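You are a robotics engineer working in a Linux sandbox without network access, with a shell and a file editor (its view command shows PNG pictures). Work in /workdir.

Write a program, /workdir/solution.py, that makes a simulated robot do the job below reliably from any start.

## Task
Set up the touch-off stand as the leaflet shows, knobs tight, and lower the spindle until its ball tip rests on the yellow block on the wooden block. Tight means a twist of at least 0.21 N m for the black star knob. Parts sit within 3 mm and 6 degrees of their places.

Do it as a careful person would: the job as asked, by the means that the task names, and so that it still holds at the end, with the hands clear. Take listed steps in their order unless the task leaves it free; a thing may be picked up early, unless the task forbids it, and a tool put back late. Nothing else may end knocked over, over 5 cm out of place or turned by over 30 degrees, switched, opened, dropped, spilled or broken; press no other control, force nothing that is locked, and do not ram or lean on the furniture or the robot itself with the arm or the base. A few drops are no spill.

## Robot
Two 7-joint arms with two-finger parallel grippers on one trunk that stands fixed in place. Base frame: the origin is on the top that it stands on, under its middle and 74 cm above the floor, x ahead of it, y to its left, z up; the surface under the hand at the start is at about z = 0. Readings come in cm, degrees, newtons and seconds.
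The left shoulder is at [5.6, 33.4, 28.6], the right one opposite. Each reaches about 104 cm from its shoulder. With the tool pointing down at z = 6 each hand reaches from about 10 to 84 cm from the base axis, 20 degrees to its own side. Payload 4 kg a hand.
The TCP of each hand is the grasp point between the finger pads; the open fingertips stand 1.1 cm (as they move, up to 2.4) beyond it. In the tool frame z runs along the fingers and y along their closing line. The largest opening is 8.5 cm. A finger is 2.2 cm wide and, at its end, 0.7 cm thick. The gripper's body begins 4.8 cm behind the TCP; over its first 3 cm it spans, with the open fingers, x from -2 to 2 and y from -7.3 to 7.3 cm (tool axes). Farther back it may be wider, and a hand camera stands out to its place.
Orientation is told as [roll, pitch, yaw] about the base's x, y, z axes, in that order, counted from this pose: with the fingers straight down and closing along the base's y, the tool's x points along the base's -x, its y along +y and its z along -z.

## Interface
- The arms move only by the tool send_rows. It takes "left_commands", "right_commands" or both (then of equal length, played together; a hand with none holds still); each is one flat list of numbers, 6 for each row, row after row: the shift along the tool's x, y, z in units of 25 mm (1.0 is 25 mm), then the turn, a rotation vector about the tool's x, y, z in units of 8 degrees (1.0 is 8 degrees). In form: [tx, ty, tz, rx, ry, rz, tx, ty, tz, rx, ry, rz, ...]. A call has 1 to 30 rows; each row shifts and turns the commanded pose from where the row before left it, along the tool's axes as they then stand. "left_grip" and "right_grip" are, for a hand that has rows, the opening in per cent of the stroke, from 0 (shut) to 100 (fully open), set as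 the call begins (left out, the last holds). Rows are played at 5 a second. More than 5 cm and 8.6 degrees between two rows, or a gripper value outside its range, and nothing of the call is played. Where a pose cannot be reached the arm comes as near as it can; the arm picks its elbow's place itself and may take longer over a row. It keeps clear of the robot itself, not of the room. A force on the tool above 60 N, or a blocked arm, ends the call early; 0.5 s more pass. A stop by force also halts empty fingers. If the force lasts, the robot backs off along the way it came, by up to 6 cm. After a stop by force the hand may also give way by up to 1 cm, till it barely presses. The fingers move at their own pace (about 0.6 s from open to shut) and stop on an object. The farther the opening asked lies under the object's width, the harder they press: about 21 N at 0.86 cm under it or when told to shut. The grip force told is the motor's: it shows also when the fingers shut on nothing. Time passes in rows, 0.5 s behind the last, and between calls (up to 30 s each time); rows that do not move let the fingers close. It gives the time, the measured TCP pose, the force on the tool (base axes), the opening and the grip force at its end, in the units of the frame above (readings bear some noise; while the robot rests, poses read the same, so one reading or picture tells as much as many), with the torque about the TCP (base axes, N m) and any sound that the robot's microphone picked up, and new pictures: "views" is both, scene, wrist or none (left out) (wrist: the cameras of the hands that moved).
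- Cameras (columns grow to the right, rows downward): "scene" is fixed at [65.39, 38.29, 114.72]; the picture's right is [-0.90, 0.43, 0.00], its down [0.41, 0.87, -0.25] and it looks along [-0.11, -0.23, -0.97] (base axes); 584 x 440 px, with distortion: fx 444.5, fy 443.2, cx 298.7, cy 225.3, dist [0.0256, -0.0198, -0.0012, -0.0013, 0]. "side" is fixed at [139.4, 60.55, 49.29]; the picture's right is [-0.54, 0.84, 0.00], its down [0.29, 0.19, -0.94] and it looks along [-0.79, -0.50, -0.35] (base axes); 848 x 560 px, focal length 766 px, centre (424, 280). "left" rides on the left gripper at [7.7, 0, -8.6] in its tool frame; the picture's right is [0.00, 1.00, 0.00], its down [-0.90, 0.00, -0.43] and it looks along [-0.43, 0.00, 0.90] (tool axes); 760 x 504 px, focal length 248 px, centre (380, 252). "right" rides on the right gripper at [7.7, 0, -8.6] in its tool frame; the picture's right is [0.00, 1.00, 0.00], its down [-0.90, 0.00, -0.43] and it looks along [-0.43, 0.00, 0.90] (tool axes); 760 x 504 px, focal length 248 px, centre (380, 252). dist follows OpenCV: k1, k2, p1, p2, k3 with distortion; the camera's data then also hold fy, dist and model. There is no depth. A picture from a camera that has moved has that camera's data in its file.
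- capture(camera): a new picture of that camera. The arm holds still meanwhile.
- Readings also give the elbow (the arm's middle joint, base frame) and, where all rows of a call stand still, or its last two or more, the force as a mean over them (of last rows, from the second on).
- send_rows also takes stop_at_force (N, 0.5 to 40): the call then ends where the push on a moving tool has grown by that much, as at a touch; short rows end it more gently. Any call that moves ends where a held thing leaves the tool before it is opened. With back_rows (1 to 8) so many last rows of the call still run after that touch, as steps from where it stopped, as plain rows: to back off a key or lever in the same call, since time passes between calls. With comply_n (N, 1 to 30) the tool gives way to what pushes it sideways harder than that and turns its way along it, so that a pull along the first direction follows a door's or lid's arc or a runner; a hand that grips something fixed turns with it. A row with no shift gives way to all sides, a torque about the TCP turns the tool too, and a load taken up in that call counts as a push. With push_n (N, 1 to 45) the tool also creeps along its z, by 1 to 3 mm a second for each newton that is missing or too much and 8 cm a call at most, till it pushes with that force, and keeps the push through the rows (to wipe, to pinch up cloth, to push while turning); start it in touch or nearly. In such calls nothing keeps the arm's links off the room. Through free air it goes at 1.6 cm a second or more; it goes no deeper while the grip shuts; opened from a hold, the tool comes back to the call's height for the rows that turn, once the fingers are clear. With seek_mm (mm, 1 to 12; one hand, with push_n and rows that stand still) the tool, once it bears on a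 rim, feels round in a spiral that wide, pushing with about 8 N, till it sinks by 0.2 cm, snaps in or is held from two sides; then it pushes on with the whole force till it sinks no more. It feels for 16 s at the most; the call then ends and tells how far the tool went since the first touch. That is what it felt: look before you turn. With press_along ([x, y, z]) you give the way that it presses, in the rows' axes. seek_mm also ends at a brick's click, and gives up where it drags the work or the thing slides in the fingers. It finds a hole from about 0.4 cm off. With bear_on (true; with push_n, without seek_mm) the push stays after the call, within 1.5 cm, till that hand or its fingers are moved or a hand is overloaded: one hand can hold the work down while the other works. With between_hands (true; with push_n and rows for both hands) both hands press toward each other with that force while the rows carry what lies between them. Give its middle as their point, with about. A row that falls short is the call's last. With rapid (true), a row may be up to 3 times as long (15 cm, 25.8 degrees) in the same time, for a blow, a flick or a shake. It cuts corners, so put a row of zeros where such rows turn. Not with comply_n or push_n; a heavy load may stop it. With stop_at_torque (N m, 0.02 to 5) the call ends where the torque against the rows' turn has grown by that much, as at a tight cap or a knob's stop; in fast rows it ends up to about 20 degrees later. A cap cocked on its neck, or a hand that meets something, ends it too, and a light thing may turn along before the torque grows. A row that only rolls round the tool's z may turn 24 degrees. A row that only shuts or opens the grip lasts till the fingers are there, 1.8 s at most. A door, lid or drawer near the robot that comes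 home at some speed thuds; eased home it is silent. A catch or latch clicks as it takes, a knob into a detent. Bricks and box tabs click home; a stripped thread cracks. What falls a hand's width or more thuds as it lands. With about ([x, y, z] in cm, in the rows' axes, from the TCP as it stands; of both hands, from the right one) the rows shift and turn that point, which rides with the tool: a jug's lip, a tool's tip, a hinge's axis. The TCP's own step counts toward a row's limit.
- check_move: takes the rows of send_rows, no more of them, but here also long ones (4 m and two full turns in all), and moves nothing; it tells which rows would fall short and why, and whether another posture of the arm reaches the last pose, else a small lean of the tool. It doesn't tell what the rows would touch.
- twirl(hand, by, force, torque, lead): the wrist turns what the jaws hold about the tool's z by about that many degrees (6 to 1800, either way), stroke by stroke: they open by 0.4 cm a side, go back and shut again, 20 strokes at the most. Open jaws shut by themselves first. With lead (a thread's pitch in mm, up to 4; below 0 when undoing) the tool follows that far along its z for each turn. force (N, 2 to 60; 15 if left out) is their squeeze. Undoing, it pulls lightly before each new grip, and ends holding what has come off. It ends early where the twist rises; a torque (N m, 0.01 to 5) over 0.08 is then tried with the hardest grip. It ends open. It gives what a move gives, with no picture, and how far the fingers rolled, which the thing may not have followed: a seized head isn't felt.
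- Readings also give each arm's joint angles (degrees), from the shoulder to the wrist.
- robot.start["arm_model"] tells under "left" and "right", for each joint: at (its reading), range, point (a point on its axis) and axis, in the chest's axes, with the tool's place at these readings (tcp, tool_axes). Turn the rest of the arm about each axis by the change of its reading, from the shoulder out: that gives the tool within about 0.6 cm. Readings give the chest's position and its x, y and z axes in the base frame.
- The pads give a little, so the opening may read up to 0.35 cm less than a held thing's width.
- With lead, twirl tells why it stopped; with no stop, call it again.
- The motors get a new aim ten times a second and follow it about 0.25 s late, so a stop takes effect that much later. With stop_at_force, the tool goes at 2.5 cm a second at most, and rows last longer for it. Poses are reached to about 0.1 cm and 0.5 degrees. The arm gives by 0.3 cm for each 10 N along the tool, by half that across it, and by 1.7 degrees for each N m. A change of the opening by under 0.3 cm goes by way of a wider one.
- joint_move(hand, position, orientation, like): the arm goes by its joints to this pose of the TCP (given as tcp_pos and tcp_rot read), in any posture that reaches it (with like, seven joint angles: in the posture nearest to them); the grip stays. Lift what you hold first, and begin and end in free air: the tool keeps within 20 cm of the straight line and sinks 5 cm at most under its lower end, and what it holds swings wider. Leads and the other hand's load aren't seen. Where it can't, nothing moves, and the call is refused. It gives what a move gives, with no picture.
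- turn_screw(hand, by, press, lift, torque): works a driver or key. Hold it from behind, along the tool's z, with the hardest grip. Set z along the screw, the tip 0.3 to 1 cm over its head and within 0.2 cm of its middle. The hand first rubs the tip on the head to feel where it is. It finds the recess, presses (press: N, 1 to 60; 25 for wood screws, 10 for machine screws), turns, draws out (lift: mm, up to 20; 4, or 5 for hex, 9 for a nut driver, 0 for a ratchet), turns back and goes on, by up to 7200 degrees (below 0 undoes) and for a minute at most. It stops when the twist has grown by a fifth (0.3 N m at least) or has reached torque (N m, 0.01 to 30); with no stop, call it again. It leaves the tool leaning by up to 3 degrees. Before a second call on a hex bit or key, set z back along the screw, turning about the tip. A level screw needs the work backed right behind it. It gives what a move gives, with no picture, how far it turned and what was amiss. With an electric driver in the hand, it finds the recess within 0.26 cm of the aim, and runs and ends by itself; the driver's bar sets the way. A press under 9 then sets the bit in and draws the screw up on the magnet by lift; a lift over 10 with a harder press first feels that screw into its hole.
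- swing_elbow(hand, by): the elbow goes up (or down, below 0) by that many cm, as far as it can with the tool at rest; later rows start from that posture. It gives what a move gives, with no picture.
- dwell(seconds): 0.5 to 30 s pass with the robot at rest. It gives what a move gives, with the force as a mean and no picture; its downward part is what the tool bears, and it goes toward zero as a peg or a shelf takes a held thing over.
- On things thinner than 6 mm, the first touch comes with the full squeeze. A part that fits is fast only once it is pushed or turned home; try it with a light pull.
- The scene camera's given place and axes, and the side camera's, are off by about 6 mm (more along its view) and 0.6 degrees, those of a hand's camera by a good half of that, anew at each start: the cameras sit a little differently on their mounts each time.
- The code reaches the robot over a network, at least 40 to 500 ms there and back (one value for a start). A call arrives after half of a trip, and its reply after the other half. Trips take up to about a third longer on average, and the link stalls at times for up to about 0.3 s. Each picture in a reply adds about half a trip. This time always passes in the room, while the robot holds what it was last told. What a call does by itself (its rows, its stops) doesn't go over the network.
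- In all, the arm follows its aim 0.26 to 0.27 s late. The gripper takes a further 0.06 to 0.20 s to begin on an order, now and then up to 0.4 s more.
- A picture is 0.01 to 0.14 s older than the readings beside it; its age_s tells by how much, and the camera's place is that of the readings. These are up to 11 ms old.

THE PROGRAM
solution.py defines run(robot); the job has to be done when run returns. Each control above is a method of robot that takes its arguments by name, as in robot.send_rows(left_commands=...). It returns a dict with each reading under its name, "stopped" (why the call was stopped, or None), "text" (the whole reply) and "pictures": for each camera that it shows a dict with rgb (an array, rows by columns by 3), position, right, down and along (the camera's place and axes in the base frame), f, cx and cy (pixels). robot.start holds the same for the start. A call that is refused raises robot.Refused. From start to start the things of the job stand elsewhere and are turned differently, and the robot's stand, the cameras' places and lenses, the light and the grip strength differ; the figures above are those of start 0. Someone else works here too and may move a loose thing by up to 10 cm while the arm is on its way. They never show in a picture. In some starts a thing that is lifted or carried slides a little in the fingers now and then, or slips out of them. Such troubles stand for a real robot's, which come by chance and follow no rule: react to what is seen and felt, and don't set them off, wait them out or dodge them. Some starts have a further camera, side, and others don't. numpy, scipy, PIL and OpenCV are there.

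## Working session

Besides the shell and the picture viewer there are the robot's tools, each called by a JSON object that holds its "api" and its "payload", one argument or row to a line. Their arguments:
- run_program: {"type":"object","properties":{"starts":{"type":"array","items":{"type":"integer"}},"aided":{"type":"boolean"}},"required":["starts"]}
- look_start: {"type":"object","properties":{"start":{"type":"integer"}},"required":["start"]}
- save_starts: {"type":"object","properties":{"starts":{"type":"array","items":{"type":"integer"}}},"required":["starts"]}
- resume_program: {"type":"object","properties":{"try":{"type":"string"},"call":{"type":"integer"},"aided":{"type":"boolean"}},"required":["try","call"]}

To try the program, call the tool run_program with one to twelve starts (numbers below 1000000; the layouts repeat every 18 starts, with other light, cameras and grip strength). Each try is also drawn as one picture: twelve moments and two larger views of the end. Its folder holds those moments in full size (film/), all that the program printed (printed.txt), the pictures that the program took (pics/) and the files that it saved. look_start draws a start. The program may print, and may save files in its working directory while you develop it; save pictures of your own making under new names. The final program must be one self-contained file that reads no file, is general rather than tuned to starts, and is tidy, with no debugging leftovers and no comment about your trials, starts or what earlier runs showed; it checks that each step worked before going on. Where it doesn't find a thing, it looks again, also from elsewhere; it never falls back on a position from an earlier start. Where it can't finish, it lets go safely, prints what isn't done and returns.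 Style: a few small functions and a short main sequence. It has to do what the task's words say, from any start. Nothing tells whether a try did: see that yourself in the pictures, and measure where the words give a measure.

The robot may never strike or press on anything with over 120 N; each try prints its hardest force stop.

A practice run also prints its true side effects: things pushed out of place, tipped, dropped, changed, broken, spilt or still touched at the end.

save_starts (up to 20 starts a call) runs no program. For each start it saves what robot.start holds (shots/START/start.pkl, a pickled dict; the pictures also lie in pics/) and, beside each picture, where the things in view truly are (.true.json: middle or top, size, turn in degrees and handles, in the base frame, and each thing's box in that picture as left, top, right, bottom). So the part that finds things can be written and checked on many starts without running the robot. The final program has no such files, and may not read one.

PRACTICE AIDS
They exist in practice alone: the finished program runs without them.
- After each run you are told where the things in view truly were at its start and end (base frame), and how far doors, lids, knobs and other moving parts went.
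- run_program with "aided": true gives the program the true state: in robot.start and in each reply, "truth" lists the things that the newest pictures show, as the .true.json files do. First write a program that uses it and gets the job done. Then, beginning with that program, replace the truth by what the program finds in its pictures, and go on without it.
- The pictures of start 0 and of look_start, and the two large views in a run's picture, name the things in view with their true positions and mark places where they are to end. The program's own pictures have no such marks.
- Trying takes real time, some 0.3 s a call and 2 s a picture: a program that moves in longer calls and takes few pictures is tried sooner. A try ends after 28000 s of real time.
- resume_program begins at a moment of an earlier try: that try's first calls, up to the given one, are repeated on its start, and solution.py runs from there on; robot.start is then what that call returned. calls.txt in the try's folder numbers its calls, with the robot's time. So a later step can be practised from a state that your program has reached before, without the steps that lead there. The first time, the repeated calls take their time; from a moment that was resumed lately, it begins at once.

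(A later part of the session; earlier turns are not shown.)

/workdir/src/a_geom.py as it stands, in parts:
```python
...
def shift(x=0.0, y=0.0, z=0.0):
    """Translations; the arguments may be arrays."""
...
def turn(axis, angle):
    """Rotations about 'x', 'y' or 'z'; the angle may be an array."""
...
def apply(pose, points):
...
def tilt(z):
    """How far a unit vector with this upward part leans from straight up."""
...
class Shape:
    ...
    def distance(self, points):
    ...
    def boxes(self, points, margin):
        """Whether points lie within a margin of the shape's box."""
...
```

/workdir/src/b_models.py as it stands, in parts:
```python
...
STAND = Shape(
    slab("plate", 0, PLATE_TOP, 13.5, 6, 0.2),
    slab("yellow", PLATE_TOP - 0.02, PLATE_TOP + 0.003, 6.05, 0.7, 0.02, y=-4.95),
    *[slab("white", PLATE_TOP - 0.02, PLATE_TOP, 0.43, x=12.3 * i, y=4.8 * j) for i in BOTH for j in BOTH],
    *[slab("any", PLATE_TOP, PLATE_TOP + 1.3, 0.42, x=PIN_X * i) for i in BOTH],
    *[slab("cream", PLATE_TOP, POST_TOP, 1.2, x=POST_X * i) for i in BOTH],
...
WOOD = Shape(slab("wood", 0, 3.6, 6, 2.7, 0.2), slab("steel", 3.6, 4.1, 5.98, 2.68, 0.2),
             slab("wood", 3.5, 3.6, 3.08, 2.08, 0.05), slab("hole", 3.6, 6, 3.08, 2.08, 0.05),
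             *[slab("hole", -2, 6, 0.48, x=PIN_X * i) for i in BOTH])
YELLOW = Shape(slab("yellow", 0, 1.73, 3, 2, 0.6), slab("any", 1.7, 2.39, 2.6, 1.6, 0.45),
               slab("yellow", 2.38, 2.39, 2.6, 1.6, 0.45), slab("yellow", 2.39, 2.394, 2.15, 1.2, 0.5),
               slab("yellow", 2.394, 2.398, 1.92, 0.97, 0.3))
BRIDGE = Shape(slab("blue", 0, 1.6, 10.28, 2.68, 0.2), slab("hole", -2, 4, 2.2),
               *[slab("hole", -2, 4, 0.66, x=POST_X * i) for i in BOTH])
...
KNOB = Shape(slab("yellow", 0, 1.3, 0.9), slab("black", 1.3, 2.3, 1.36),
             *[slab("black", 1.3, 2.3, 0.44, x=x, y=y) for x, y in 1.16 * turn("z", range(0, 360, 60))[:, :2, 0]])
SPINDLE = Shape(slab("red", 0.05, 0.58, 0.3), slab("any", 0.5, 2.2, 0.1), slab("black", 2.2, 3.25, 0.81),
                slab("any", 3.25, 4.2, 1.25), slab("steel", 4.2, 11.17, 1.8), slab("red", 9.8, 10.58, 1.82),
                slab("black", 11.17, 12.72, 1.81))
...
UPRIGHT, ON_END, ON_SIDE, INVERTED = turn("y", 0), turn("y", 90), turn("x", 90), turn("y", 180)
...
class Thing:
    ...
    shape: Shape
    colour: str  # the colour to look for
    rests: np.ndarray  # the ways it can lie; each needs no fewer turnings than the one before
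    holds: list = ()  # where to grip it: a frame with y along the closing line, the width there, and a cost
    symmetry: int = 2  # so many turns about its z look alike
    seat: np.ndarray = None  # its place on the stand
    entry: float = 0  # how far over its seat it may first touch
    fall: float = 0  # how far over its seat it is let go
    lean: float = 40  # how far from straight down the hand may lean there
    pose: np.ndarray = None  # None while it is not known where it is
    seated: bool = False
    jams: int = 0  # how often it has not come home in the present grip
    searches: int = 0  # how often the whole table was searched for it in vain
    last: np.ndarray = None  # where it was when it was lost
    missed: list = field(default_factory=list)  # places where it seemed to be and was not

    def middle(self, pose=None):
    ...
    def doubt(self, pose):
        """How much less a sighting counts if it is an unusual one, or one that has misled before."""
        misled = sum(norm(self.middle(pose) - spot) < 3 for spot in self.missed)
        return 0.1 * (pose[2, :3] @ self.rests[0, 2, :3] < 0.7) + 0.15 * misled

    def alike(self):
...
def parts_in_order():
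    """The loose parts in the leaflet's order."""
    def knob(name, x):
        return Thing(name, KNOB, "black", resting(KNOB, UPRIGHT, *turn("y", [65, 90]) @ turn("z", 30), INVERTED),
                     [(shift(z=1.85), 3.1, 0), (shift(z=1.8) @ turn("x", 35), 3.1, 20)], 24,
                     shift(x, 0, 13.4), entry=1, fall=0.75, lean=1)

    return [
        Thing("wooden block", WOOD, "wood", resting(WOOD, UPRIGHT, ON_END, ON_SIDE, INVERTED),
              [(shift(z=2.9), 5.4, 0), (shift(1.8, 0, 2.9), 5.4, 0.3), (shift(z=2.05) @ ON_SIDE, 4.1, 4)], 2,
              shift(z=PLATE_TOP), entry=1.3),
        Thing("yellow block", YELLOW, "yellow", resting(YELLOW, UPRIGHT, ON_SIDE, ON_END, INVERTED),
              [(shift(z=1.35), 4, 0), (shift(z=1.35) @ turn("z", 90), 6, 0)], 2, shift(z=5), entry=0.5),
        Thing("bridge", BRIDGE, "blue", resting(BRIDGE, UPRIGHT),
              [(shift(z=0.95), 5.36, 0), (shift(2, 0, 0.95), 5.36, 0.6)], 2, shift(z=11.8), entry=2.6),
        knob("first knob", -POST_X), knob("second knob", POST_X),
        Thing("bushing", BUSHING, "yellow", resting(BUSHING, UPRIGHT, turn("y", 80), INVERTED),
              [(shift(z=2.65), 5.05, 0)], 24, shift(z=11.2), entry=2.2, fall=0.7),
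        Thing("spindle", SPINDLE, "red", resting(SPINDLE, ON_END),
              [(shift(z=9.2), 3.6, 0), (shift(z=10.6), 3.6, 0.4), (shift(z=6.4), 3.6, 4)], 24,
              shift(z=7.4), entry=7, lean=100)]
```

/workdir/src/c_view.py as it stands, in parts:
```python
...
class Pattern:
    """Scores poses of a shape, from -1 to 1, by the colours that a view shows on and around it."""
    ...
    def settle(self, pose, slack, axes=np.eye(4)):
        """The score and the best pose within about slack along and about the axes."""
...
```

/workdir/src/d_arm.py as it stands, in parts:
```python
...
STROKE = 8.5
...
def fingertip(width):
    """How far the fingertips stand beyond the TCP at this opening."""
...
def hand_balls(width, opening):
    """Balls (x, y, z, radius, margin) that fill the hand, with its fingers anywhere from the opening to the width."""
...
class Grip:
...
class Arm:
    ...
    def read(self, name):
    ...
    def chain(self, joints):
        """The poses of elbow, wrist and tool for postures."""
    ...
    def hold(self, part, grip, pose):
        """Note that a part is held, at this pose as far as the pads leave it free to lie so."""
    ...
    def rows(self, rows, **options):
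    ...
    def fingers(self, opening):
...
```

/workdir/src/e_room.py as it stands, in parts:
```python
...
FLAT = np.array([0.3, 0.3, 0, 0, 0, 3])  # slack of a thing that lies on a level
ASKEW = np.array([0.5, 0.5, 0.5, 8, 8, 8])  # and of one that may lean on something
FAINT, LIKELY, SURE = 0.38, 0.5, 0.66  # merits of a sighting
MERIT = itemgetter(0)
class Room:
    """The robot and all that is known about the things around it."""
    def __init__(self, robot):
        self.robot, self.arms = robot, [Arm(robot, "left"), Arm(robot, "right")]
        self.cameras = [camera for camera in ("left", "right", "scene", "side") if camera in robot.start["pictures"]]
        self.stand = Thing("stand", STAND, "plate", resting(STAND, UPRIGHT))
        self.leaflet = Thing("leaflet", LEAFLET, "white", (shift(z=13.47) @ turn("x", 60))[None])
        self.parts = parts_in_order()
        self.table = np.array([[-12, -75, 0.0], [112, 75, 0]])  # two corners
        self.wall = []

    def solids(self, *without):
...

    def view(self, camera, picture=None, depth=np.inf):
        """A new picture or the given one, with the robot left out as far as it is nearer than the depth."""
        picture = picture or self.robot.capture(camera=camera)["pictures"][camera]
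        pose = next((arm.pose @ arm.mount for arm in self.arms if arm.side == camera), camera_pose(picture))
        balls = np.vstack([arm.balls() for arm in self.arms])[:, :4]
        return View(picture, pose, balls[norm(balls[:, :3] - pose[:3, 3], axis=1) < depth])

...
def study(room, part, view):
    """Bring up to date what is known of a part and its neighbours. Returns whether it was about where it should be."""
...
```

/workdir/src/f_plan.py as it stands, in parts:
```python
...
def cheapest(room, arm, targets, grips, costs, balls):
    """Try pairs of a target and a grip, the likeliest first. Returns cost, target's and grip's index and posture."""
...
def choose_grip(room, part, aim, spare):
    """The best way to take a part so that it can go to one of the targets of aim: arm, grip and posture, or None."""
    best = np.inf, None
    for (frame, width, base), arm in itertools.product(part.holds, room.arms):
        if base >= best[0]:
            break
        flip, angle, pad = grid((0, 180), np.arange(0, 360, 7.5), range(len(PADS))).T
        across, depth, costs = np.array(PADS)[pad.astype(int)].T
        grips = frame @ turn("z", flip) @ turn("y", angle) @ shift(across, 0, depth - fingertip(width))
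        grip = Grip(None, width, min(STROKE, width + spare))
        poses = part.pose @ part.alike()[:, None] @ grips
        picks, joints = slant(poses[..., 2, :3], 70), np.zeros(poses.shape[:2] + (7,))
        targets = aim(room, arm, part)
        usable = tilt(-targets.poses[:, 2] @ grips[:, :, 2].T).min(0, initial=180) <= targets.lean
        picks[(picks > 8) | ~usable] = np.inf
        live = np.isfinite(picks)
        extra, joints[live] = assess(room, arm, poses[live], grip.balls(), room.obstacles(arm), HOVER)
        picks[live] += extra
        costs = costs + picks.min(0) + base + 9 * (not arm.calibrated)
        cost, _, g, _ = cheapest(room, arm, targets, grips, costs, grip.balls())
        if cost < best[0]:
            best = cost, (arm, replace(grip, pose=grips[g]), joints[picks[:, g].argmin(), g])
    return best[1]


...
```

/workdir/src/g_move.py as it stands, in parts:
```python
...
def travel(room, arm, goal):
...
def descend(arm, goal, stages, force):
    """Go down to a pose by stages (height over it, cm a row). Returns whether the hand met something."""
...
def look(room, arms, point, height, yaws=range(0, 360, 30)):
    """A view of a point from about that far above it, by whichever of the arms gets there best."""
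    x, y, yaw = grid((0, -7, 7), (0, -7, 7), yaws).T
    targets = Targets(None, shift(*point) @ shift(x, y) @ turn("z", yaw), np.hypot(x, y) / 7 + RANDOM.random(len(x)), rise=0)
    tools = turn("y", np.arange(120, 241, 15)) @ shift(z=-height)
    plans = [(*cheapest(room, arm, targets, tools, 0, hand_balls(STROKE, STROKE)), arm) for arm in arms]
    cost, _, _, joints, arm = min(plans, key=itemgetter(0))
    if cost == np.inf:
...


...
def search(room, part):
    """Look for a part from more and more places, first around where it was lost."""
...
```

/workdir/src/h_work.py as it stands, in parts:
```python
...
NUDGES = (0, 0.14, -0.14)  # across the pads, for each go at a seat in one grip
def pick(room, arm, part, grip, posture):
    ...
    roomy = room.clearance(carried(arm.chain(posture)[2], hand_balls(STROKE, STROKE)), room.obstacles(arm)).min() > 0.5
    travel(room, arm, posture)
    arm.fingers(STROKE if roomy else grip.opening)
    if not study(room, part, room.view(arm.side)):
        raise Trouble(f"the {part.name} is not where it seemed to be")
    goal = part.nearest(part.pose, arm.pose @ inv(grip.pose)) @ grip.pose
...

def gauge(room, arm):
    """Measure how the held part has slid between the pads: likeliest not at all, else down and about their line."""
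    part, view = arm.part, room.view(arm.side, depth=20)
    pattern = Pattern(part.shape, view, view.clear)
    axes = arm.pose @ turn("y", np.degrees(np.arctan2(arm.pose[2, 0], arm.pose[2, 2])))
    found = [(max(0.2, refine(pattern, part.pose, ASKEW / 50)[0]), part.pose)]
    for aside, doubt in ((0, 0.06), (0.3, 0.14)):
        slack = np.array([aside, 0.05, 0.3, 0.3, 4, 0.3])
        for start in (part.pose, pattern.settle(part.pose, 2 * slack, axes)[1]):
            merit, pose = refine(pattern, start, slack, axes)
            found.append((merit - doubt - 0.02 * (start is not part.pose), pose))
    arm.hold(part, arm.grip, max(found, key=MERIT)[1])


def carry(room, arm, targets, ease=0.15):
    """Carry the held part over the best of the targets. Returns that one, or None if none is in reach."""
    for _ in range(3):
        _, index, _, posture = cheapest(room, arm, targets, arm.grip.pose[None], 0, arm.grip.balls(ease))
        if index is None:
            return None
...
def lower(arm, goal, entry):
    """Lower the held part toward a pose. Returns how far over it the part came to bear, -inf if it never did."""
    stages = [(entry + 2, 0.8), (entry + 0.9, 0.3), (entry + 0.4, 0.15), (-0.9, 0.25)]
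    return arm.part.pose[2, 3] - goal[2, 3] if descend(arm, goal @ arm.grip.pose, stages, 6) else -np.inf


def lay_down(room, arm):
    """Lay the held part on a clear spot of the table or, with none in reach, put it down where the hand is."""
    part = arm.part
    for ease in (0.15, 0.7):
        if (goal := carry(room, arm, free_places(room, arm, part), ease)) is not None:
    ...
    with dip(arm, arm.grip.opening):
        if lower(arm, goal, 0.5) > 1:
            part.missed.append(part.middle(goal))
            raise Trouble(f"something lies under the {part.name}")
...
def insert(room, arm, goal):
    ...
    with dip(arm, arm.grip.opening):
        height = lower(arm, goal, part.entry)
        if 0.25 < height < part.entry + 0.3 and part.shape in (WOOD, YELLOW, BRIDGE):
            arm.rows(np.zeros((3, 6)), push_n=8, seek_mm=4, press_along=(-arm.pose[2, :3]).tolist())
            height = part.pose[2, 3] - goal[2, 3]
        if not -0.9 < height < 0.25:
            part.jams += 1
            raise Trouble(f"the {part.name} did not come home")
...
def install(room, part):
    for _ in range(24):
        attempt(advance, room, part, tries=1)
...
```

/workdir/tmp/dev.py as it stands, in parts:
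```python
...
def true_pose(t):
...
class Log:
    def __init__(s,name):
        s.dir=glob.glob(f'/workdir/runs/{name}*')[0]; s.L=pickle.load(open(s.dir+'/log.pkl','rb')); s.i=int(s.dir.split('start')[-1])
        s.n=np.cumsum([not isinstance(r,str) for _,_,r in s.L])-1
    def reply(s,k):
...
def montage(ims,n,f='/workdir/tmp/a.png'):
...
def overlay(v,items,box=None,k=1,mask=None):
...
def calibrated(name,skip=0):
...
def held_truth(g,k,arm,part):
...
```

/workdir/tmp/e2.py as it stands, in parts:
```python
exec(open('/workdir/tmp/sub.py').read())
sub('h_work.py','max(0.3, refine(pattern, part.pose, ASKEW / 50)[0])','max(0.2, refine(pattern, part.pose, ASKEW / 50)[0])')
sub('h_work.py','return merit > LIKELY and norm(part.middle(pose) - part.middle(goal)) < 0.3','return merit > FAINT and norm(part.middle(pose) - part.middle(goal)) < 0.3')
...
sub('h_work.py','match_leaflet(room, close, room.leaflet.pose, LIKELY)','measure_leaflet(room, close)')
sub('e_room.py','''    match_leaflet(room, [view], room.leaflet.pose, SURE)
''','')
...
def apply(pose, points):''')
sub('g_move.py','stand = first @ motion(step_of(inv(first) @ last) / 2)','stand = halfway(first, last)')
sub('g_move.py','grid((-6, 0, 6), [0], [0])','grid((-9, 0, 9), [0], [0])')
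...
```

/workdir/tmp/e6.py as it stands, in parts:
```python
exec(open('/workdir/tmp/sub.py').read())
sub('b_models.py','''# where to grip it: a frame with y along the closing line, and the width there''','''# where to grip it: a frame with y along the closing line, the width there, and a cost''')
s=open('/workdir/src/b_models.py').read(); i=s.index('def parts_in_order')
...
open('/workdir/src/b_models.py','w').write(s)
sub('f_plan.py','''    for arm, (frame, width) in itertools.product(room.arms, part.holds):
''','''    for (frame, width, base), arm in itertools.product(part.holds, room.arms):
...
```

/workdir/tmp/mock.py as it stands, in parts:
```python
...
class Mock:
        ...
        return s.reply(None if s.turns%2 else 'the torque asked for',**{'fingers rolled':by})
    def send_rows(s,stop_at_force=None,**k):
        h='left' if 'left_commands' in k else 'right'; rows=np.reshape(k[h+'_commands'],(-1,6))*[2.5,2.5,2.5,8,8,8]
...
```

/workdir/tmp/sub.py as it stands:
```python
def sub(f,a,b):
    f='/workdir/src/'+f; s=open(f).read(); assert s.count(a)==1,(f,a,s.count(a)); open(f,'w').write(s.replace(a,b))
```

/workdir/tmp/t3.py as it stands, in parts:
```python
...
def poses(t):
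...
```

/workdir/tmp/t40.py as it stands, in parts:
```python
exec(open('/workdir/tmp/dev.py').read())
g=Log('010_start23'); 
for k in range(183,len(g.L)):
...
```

View /workdir/tmp/a.png

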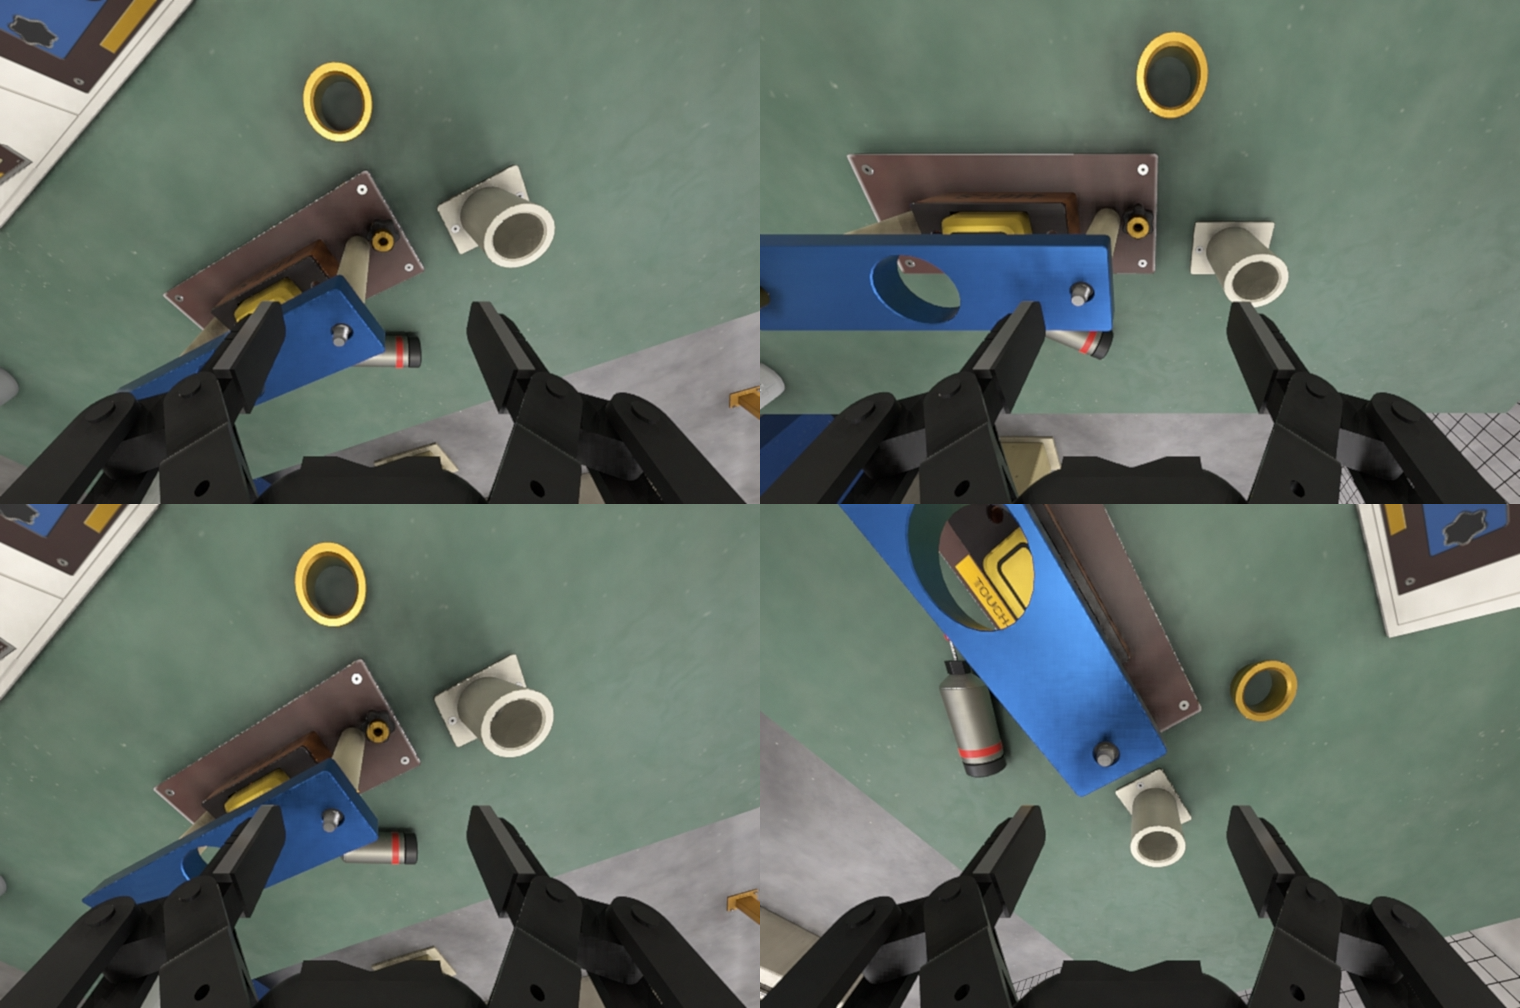

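```bash
cd /workdir; export OMP_NUM_THREADS=1 OPENBLAS_NUM_THREADS=1; mkdir -p tmp/bak; cp -r src tmp/bak/src_010
cat > tmp/e3.py <<'E'
exec(open('/workdir/tmp/sub.py').read())
sub('b_models.py','''[(shift(z=1.85), 3.1, 0), (shift(z=1.8) @ turn("x", 35), 3.1, 20)], 24,''','''[(shift(z=1.85), 3.1, 0), (shift(z=0.4), 1.8, 4), (shift(z=1.8) @ turn("x", 35), 3.3, 20)], 24,''')
sub('b_models.py','''[(shift(z=2.65), 5.05, 0)], 24, shift(z=11.2), entry=2.2, fall=0.7),''','''[(shift(z=2.65), 5.05, 0), (shift(z=0.8), 4.26, 4)], 24, shift(z=11.2), entry=2.2, fall=0.7, play=0.7),''')
sub('b_models.py','''    lean: float = 40''','''    play: float = 0.25  # and by how much more it may be
    lean: float = 40''')
sub('b_models.py','''        return 0.1 * (pose[2, :3] @ self.rests[0, 2, :3] < 0.7) + 0.15 * misled''','''        return (0.1 if self.last is None else 0.03) * (pose[2, :3] @ self.rests[0, 2, :3] < 0.7) + 0.15 * misled''')
sub('f_plan.py','''        grip = Grip(None, width, min(STROKE, width + spare))
''','''        grip, shut = Grip(None, width, min(STROKE, width + spare)), hand_balls(width, width)
        fits = (part.shape.distance(apply(grips, shut[:, :3])) > shut[:, 3] - 0.12).all(1)
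        grips, costs = grips[fits], costs[fits]
''')
sub('e_room.py','''    def view(self, camera''','''    def hidden(self, eyes, point):
        """How far the line of sight from each eye to a point runs through things that do not lie at the point."""
        line = np.linspace(eyes, np.broadcast_to(point, eyes.shape), 24)[:-1]
        return sum((shape.distance(apply(inv(pose), line)) < 0.6).sum(0) for shape, pose in self.solids()
                   if not shape.boxes(apply(inv(pose), point[None]), 0)[0] or shape is STAND)

    def view(self, camera''')
sub('g_move.py','''    plans = [(*cheapest(room, arm, targets, tools, 0, hand_balls(STROKE, STROKE)), arm) for arm in arms]
''','''    costs = room.hidden((targets.poses[:, None] @ tools @ arms[0].mount)[..., :3, 3], point)
    plans = [(*cheapest(room, arm, targets, tools, costs, hand_balls(STROKE, STROKE)), arm) for arm in arms]
''')
sub('h_work.py','''    travel(room, arm, posture)
    arm.fingers(STROKE if roomy else grip.opening)
    if not study(room, part, room.view(arm.side)):
''','''    hidden = room.hidden((arm.chain(posture)[2] @ arm.mount)[None, :3, 3], part.middle())[0] > 1
    view = look(room, room.arms, part.middle(), 14) if hidden else None
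    travel(room, arm, posture)
    arm.fingers(STROKE if roomy else grip.opening)
    if not study(room, part, view or room.view(arm.side)):
''')
sub('h_work.py','''    found = [(max(0.2, refine(pattern, part.pose, ASKEW / 50)[0]), part.pose)]
    for aside, doubt in ((0, 0.06), (0.3, 0.14)):
        slack = np.array([aside, 0.05, 0.3, 0.3, 4, 0.3])
        for start in (part.pose, pattern.settle(part.pose, 2 * slack, axes)[1]):
            merit, pose = refine(pattern, start, slack, axes)
            found.append((merit - doubt - 0.02 * (start is not part.pose), pose))
    arm.hold(part, arm.grip, max(found, key=MERIT)[1])
''','''    spins = part.alike()[:4 if part.shape is KNOB else 1]
    merit, spin = max(((refine(pattern, part.pose @ spin, ASKEW / 50)[0], spin) for spin in spins), key=MERIT)
    found, pads = [(max(0.12, merit), part.pose)], arm.pose @ shift(z=fingertip(arm.grip.width) - 1)
    for angle in range(-75, 76, 15) if merit < FAINT else [0]:
        guess = pads @ turn("y", angle) @ inv(pads) @ part.pose @ spin
        for aside, doubt in ((0, 0.06), (0.3, 0.14))[angle != 0:]:
            slack = np.array([aside, 0.05, 0.3, 0.3, 4, 0.3])
            for start in (guess, pattern.settle(guess, 2 * slack, axes)[1]):
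                merit, pose = refine(pattern, start, slack, axes)
                found.append((merit - doubt - 0.02 * (start is not guess), pose @ inv(spin)))
    arm.hold(part, arm.grip, max(found, key=MERIT)[1])
''')
sub('h_work.py','''        height = lower(arm, goal, part.entry)
        if 0.25 < height < part.entry + 0.3 and part.shape in (WOOD, YELLOW, BRIDGE):
            arm.rows(np.zeros((3, 6)), push_n=8, seek_mm=4, press_along=(-arm.pose[2, :3]).tolist())
            height = part.pose[2, 3] - goal[2, 3]
        if not -0.9 < height < 0.25:
''','''        bears = lower(arm, goal, part.entry)
        if height() > part.play:
            gauge(room, arm)
        if part.play < height() < part.entry + 0.3 and part.shape in (WOOD, YELLOW, BRIDGE):
            arm.rows(np.zeros((3, 6)), push_n=8, seek_mm=4, press_along=(-arm.pose[2, :3]).tolist())
        if not bears or height() > part.play:
''')
sub('h_work.py','''    part = arm.part
    goal = shift(*NUDGES''','''    def height():
        return part.pose[2, 3] - goal[2, 3]

    part = arm.part
    goal = shift(*NUDGES''')
sub('h_work.py','''    """Lower the held part toward a pose. Returns how far over it the part came to bear, -inf if it never did."""
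    stages = [(entry + 2, 0.8), (entry + 0.9, 0.3), (entry + 0.4, 0.15), (-0.9, 0.25)]
    return arm.part.pose[2, 3] - goal[2, 3] if descend(arm, goal @ arm.grip.pose, stages, 6) else -np.inf
''','''    """Lower the held part to a pose and a little beyond. Returns whether it came to bear on something."""
    return descend(arm, goal @ arm.grip.pose, [(entry + 2, 0.8), (entry + 0.9, 0.3), (entry + 0.4, 0.15), (-0.9, 0.25)], 6)
''')
sub('h_work.py','''        if lower(arm, goal, 0.5) > 1:
''','''        if lower(arm, goal, 0.5) and part.pose[2, 3] > goal[2, 3] + 1:
''')
sub('h_work.py','range(24):','range(40):')
E
python3 tmp/e3.py
cat > tmp/t41.py <<'E'
exec(open('/workdir/tmp/dev.py').read())
# replay real gauge pictures: the grip as at the pick
M=[]; _r=refine
def refine(*a): r=_r(*a); M.append(r); return r
def pick_state(g,room,k,part):
    j=max(j for j in range(k) if g.L[j][0]=='send_rows' and any(v==0 for n,v in g.L[j][1].items() if n.endswith('_grip')))
    c=max(c for c in range(j) if g.L[c][0]=='capture'); v=g.view(room,c); arm=room.arms[g.L[c][1]['camera']=='right']
    arm.reply=g.L[j][2]; t=held_truth(g,c,arm,part); best=None
    pat=Pattern(part.shape,v,v.clear); part.pose=true_pose(t)
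    _,P=max((_r(pat,P,FLAT) for _,P in pat.search(part.rests,[np.array(t['centre'][:2])],0)),key=MERIT)
    P=shift(*(arm.pose[:3,1]*((arm.pose[:3,3]-part.middle(P))@arm.pose[:3,1])))@P
    return arm,Grip(inv(P)@arm.pose,arm.opening,6)
for name,cases in (('010_start3',[(93,3),(139,3),(158,3),(190,3),(212,5),(252,6),(273,6),(287,6),(315,6)]),('010_start17',[(148,3),(174,3)]),('010_start34',[(128,3),(147,3),(231,6)]),('010_start23',[(135,3),(155,3),(34,0)])):
    g,room=calibrated(name,0)
    for k,pi in cases:
        part=room.parts[pi]; arm,grip=pick_state(g,room,k,part); g.view(room,k); pic=g.reply(k)['pictures'][arm.side]
        arm.part,arm.grip=part,grip; part.pose=P=arm.pose@inv(grip.pose); t=held_truth(g,k,arm,part); M.clear(); t0=time.time()
        room.view=lambda cam,depth: Room.view(room,cam,pic,depth); gauge(room,arm); del room.view; arm.part=None
        print(k,part.name,' '.join('%2.0f'%(m*100) for m,_ in M),'\n      before',part.middle(P)-t['centre'],round(tilt(P[2,2])),'after',part.middle()-t['centre'],round(tilt(part.pose[2,2])),'true',t['tilt'],'%.1fs'%(time.time()-t0))
E
time python3 tmp/t41.py
```

```text
010_start3 left [ 25.51  -5.02 -89.96] [ 0.19 -0.02  0.36  0.21  0.11  0.07]
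010_start3 right [ 25.51  -5.03 -90.1 ] [ 0.21  0.06 -0.21 -0.16 -0.22 -0.04]
93 first knob 56 46 44 49 57 51 57 53 
      before [ 0.04  0.04 -0.08] 0 after [ 0.04  0.04 -0.08] 0 true 1 1.5s
139 first knob 65 53 45 53 64 64 64 59 
      before [ 0.01 -0.07 -0.07] 2 after [ 0.01 -0.07 -0.07] 2 true 2 1.5sTraceback (most recent call last):
  File "/workdir/tmp/t41.py", line 16, in <module>
    part=room.parts[pi]; arm,grip=pick_state(g,room,k,part); g.view(room,k); pic=g.reply(k)['pictures'][arm.side]
                                                             ~~~~~~^^^^^^^^
  File "<string>", line 63, in view
ValueError: not enough values to unpack (expected 1, got 0)

real	0m12.884s
user	0m11.602s
sys	0m0.851s
```

```bash
cd /workdir; export OMP_NUM_THREADS=1 OPENBLAS_NUM_THREADS=1; sed -i "s|s.dir=glob.glob(f'/workdir/runs/{name}\*')\[0\]|s.dir=sorted(glob.glob(f'/workdir/runs/{name}*'))[0]|" tmp/dev.py; time python3 tmp/t41.py
```

```text
010_start3 left [60.01 -9.5   0.06] [ 0.18  0.4   0.21 -0.03  0.19  0.24]
010_start3 right [60.   -9.48 -0.23] [ 0.18  0.03 -0.2   0.49 -0.07  0.26]
93 first knob 53 48 44 48 63 61 67 68 
      before [-0.12  0.01 -0.1 ] 0 after [-0.12  0.01  0.16] 2 true 0 1.6s
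139 first knob 67 64 41 49 68 68 71 65 
      before [ 0.01 -0.04 -0.12] 3 after [ 0.01 -0.04 -0.12] 3 true 1 1.6s
158 first knob 68 57 49 52 74 67 73 62 
      before [-0.04  0.04 -0.  ] 0 after [-0.04  0.04 -0.  ] 0 true 0 1.5s
190 first knob 51 47 41 46 64 63 67 60 
      before [-0.07  0.06 -0.05] 0 after [-0.07  0.06 -0.14] 1 true 0 1.6s
212 bushing 50 81 80 81 81 
      before [-0.05  0.02  0.34] 0 after [-0.05  0.02  0.01] 1 true 1 1.1s
252 spindle 53 70 64 72 72 
      before [-0.03  0.02  0.23] 90 after [-0.03  0.02  0.08] 87 true 85 1.3s
273 spindle  6  7  5  4  3  3  3  5  3  9  8  9  9  7  7 16 16 -3 13  5 11 23 12  7 22 
      before [-2.75 -2.68 -1.42] 1 after [-2.75 -2.68 -1.42] 1 true 46 6.3s
287 spindle  9  8  3  1  5 -1  6  5  3 12  8 11  8 10  8 14  9 -2 15  1 10 20 14  5 10 
      before [-2.62 -2.57 -1.35] 0 after [-2.62 -2.57 -1.35] 0 true 44 6.1s
315 spindle 47 54 55 54 52 
      before [-0.03  0.02 -0.02] 0 after [-0.03  0.02  0.02] 1 true 0 1.2s
010_start17 right [  40.01    9.5  -179.54] [ 0.52 -0.17 -0.14 -0.1  -0.11 -0.13]
010_start17 left [  40.01    9.49 -179.78] [-0.05 -0.29  0.08 -0.62  0.13 -0.36]
148 first knob 47 44 42 47 55 53 57 52 
      before [0.03 0.04 0.18] 0 after [0.03 0.04 0.01] 1 true 0 1.5s
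174 first knob 33 33 29 35 26 36 39 38 40 38 35 41 36 43 38 47 38 43 34 43 34 42 29 37 23 34 21 32 
      before [0.11 0.02 0.43] 0 after [0.11 0.02 0.02] 2 true 1 6.2s
010_start34 left [60.05 -9.5   0.12] [-0.12  0.22 -0.3   0.38 -0.01 -0.48]
010_start34 right [60.01 -9.52 -0.3 ] [ 0.16 -0.27 -0.24 -0.   -0.03 -0.12]
128 first knob 67 49 43 50 67 68 66 67 
      before [-0.04 -0.06  0.07] 0 after [-0.04 -0.06  0.07] 0 true 0 1.6s
147 first knob 43 38 36 37 56 69 69 63 
      before [ 0.03 -0.03  0.56] 0 after [ 0.03 -0.03 -0.01] 4 true 0 1.7s
231 spindle 27  3  3  7  5  7  8 14 18 15 33 29 29 29 27  5 11  2 25  3 19 -1 -5 -14 -3 
      before [ 0.04 -0.04  0.02] 0 after [ 0.04 -0.04  0.02] 0 true 0 5.7s
010_start23 left [50.01 -9.48 -0.05] [-0.19 -0.07 -0.52  0.39  0.04 -0.16]
010_start23 right [50.02 -9.5  -0.06] [ 0.21 -0.3   0.71 -0.07 -0.02  0.08]
135 first knob 37 34 34 37 16 21 20 21 23 29 22 25 24 41 44 41 45 41 36 33 19 22 18 22 22 22 23 19 
      before [-0.02 -0.04  0.02] 0 after [-0.02 -0.04  0.07] 2 true 1 6.4s
155 first knob 61 52 49 57 64 64 65 64 
      before [-0.01  0.08 -0.06] 1 after [-0.01  0.08 -0.06] 1 true 1 1.6s
34 wooden block 49 68 77 70 80 
      before [-0.11  0.01  0.81] 0 after [-0.11  0.01  0.04] 0 true 0 1.2s
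real	1m27.923s
user	1m23.342s
sys	0m2.484s
```

```bash
cd /workdir; export OMP_NUM_THREADS=1 OPENBLAS_NUM_THREADS=1
cat > tmp/t42.py <<'E'
s=open('/workdir/tmp/t41.py').read(); exec(s[:s.index('for name,cases')])
g,room=calibrated('010_start3',0); ims=[]
for k in (273,296):
    part=room.parts[6]; arm,grip=pick_state(g,room,k,part); g.view(room,k); pic=g.reply(k)['pictures'][arm.side]; v=room.view(arm.side,pic,20)
    P=arm.pose@inv(grip.pose); t=held_truth(g,k,arm,part); print(t, 'centre in tool',apply(inv(arm.pose),np.array([t['centre'],part.middle(P)])), (inv(arm.pose)@P)[:3,2])
    pads=arm.pose@shift(z=fingertip(3.6)-1)
    for a in range(-90,91,15): print(a,part.middle(pads@turn('y',a)@inv(pads)@P)-t['centre'])
    ims.append(overlay(v,[(SPINDLE,pads@turn('y',45)@inv(pads)@P)]))
montage(ims,2)
E
python3 tmp/t42.py
```

```text
010_start3 left [60.01 -9.5   0.06] [ 0.18  0.4   0.21 -0.03  0.19  0.24]
010_start3 right [60.   -9.48 -0.23] [ 0.18  0.03 -0.2   0.49 -0.07  0.26]
{'name': 'bench spindle', 'centre': [62.7, -6.8, 26.1], 'size': [3.7, 3.7, 12.8], 'yaw': 116.0, 'tilt': 46, 'foot_top_z': [19.9, 32.3]} centre in tool [[-2.25  0.03  5.29]
 [-4.18  0.    1.68]] [ 0.99  0.01 -0.13]
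-90 [-5.57 -5.5   2.98]
-75 [-5.51 -5.43  1.88]
-60 [-5.25 -5.17  0.85]
-45 [-4.81 -4.73 -0.05]
-30 [-4.22 -4.14 -0.76]
-15 [-3.52 -3.44 -1.22]
0 [-2.75 -2.68 -1.42]
15 [-1.98 -1.91 -1.33]
30 [-1.24 -1.18 -0.96]
45 [-0.6  -0.55 -0.34]
60 [-0.1  -0.05  0.5 ]
75 [0.24 0.28 1.49]
90 [0.38 0.41 2.57]
{'name': 'bench spindle', 'centre': [59.3, -33.7, 6.1], 'size': [3.7, 3.7, 12.8], 'yaw': -170.0, 'tilt': 44, 'foot_top_z': [-0.2, 12.4]} centre in tool [[-2.26  0.04  5.25]
 [-4.18  0.    1.68]] [ 0.99  0.01 -0.13]
-90 [-1.48  2.5   7.81]
-75 [-0.94  1.55  7.71]
-60 [-0.42  0.66  7.33]
-45 [ 0.02 -0.11  6.7 ]
-30 [ 0.37 -0.72  5.86]
-15 [ 0.6  -1.12  4.86]
0 [ 0.69 -1.28  3.78]
15 [ 0.64 -1.19  2.69]
30 [ 0.45 -0.86  1.67]
45 [ 0.14 -0.32  0.77]
60 [-0.28  0.41  0.07]
75 [-0.78  1.27 -0.39]
90 [-1.31  2.21 -0.58]
```

View /workdir/tmp/a.png

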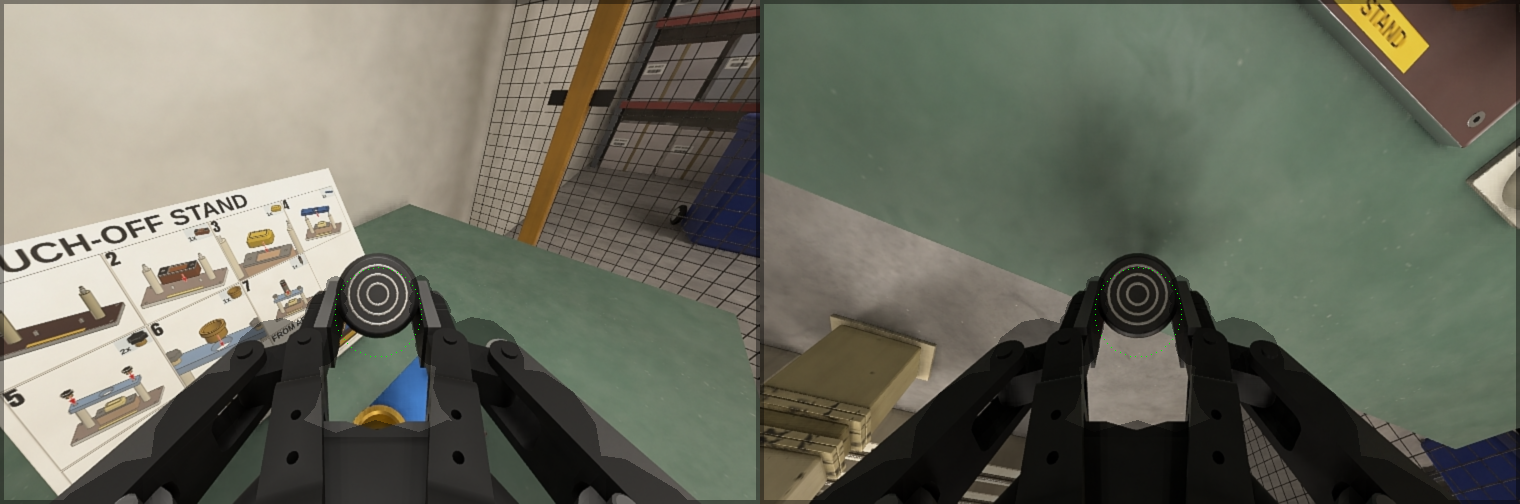

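```bash
cd /workdir; export OMP_NUM_THREADS=1 OPENBLAS_NUM_THREADS=1
cat > tmp/e4.py <<'E'
exec(open('/workdir/tmp/sub.py').read())
s=open('/workdir/src/h_work.py').read(); a=s.index('def gauge('); b=s.index('def carry(')
s=s[:a]+'''def gauge(room, arm):
    """Measure how the held part has slid between the pads: likeliest not at all, else down and about their line."""
    part, view = arm.part, room.view(arm.side, depth=20)
    pattern, pads = Pattern(part.shape, view, view.clear), arm.pose @ shift(z=fingertip(arm.grip.width) - 1)
    axes = arm.pose @ turn("y", np.degrees(np.arctan2(arm.pose[2, 0], arm.pose[2, 2])))
    spins, whirl = (part.alike()[:4], 8) if part.shape is KNOB else ([UPRIGHT], 0.3)
    merit, spin = max(((refine(pattern, part.pose @ spin, np.r_[ASKEW[:5] / 50, whirl])[0], spin) for spin in spins), key=MERIT)
    found, trials = [(max(0.12, merit), part.pose)], [(0, 0, 0.3, 0.06), (0, 0.3, 0.3, 0.14)]
    if merit < FAINT:
        trials += [(angle, 0.5, 0.5, 0.14) for angle in range(-75, 76, 15)]
    for angle, aside, down, doubt in trials:
        guess, slack = pads @ turn("y", angle) @ inv(pads) @ part.pose @ spin, np.array([aside, 0.05, down, 0.3, 4, whirl])
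        for start in (guess, pattern.settle(guess, 2 * slack, axes)[1]):
            merit, pose = refine(pattern, start, slack, axes)
            found.append((merit - doubt - 0.02 * (start is not guess), pose @ inv(spin)))
    arm.hold(part, arm.grip, max(found, key=MERIT)[1])


'''+s[b:]
open('/workdir/src/h_work.py','w').write(s)
sub('b_models.py','entry=1, fall=0.75, lean=1)','entry=1, fall=0.75, play=0.5, lean=1)')
sub('b_models.py','(shift(z=10.6), 3.6, 0.4)','(shift(z=10.6), 3.6, 1)')
E
python3 tmp/e4.py; time python3 tmp/t41.py | grep -v ^010
```

```text
93 first knob 58 50 45 53 59 64 70 69 
      before [-0.12  0.01 -0.1 ] 0 after [-0.12  0.01 -0.1 ] 0 true 0 1.2s
139 first knob 74 64 51 66 69 70 71 71 
      before [ 0.01 -0.04 -0.12] 3 after [ 0.01 -0.04 -0.12] 3 true 1 1.5s
158 first knob 68 66 48 61 71 68 72 66 
      before [-0.04  0.04 -0.  ] 0 after [-0.04  0.04 -0.  ] 0 true 0 1.5s
190 first knob 52 56 43 55 60 62 62 55 
      before [-0.07  0.06 -0.05] 0 after [-0.07  0.06 -0.05] 0 true 0 1.0s
212 bushing 50 81 80 81 81 
      before [-0.05  0.02  0.34] 0 after [-0.05  0.02  0.01] 1 true 1 0.7s
252 spindle 53 70 64 72 72 
      before [-0.03  0.02  0.23] 90 after [-0.03  0.02  0.08] 87 true 85 0.8s
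273 spindle  6  9 15  7  8  4  5  3 10  1  6  5 16  7  8  6  7 13 10 -2 13  7 12 23 12  7  3 
      before [-2.75 -2.68 -1.42] 1 after [-2.75 -2.68 -1.42] 1 true 46 4.5s
287 spindle  9 10  5  9  7  7  4  3 11 -2 10  6 18 11  7 11 18 13 13 -3 14  4 15 21 12  5 28 
      before [-2.62 -2.57 -1.35] 0 after [1.2  1.24 3.81] 67 true 44 6.1s
315 spindle 47 55 55 54 52 
      before [-0.03  0.02 -0.02] 0 after [-0.03  0.02  0.02] 1 true 0 0.8s
148 first knob 48 46 46 50 57 67 58 58 
      before [0.03 0.04 0.18] 0 after [ 0.03  0.04 -0.02] 1 true 0 1.0s
174 first knob 34 33 30 35 38 48 42 47 29 40 39 43 38 46 37 43 39 42 44 44 39 50 35 41 28 38 25 34 24 28 
      before [0.12 0.03 0.43] 0 after [0.11 0.02 0.03] 2 true 1 4.6s
128 first knob 67 57 43 60 64 64 69 68 
      before [-0.04 -0.05  0.07] 0 after [-0.04 -0.05  0.07] 0 true 0 1.1s
147 first knob 44 40 36 39 69 64 70 64 
      before [ 0.03 -0.03  0.56] 0 after [ 0.03 -0.03  0.03] 3 true 0 1.2s
231 spindle 29 30 28 28 29  2  5  7  7  8 10 14 17 16 26 29 30  6 16  0 22  1 -0  2  3 -14 -6 
      before [ 0.04 -0.04  0.02] 0 after [ 0.04 -0.04  0.02] 0 true 0 5.9s
135 first knob 39 38 37 41 47 35 38 39 
      before [-0.02 -0.04  0.02] 2 after [-0.02 -0.04  0.07] 3 true 1 1.1s
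155 first knob 69 57 49 69 70 67 70 63 
      before [-0.01  0.07 -0.06] 1 after [-0.01  0.07 -0.06] 1 true 1 1.3s
34 wooden block 50 68 77 69 78 
      before [-0.11  0.01  0.81] 0 after [-0.11  0.01  0.03] 1 true 0 1.1s
real	1m7.484s
user	1m5.502s
sys	0m1.869s
```

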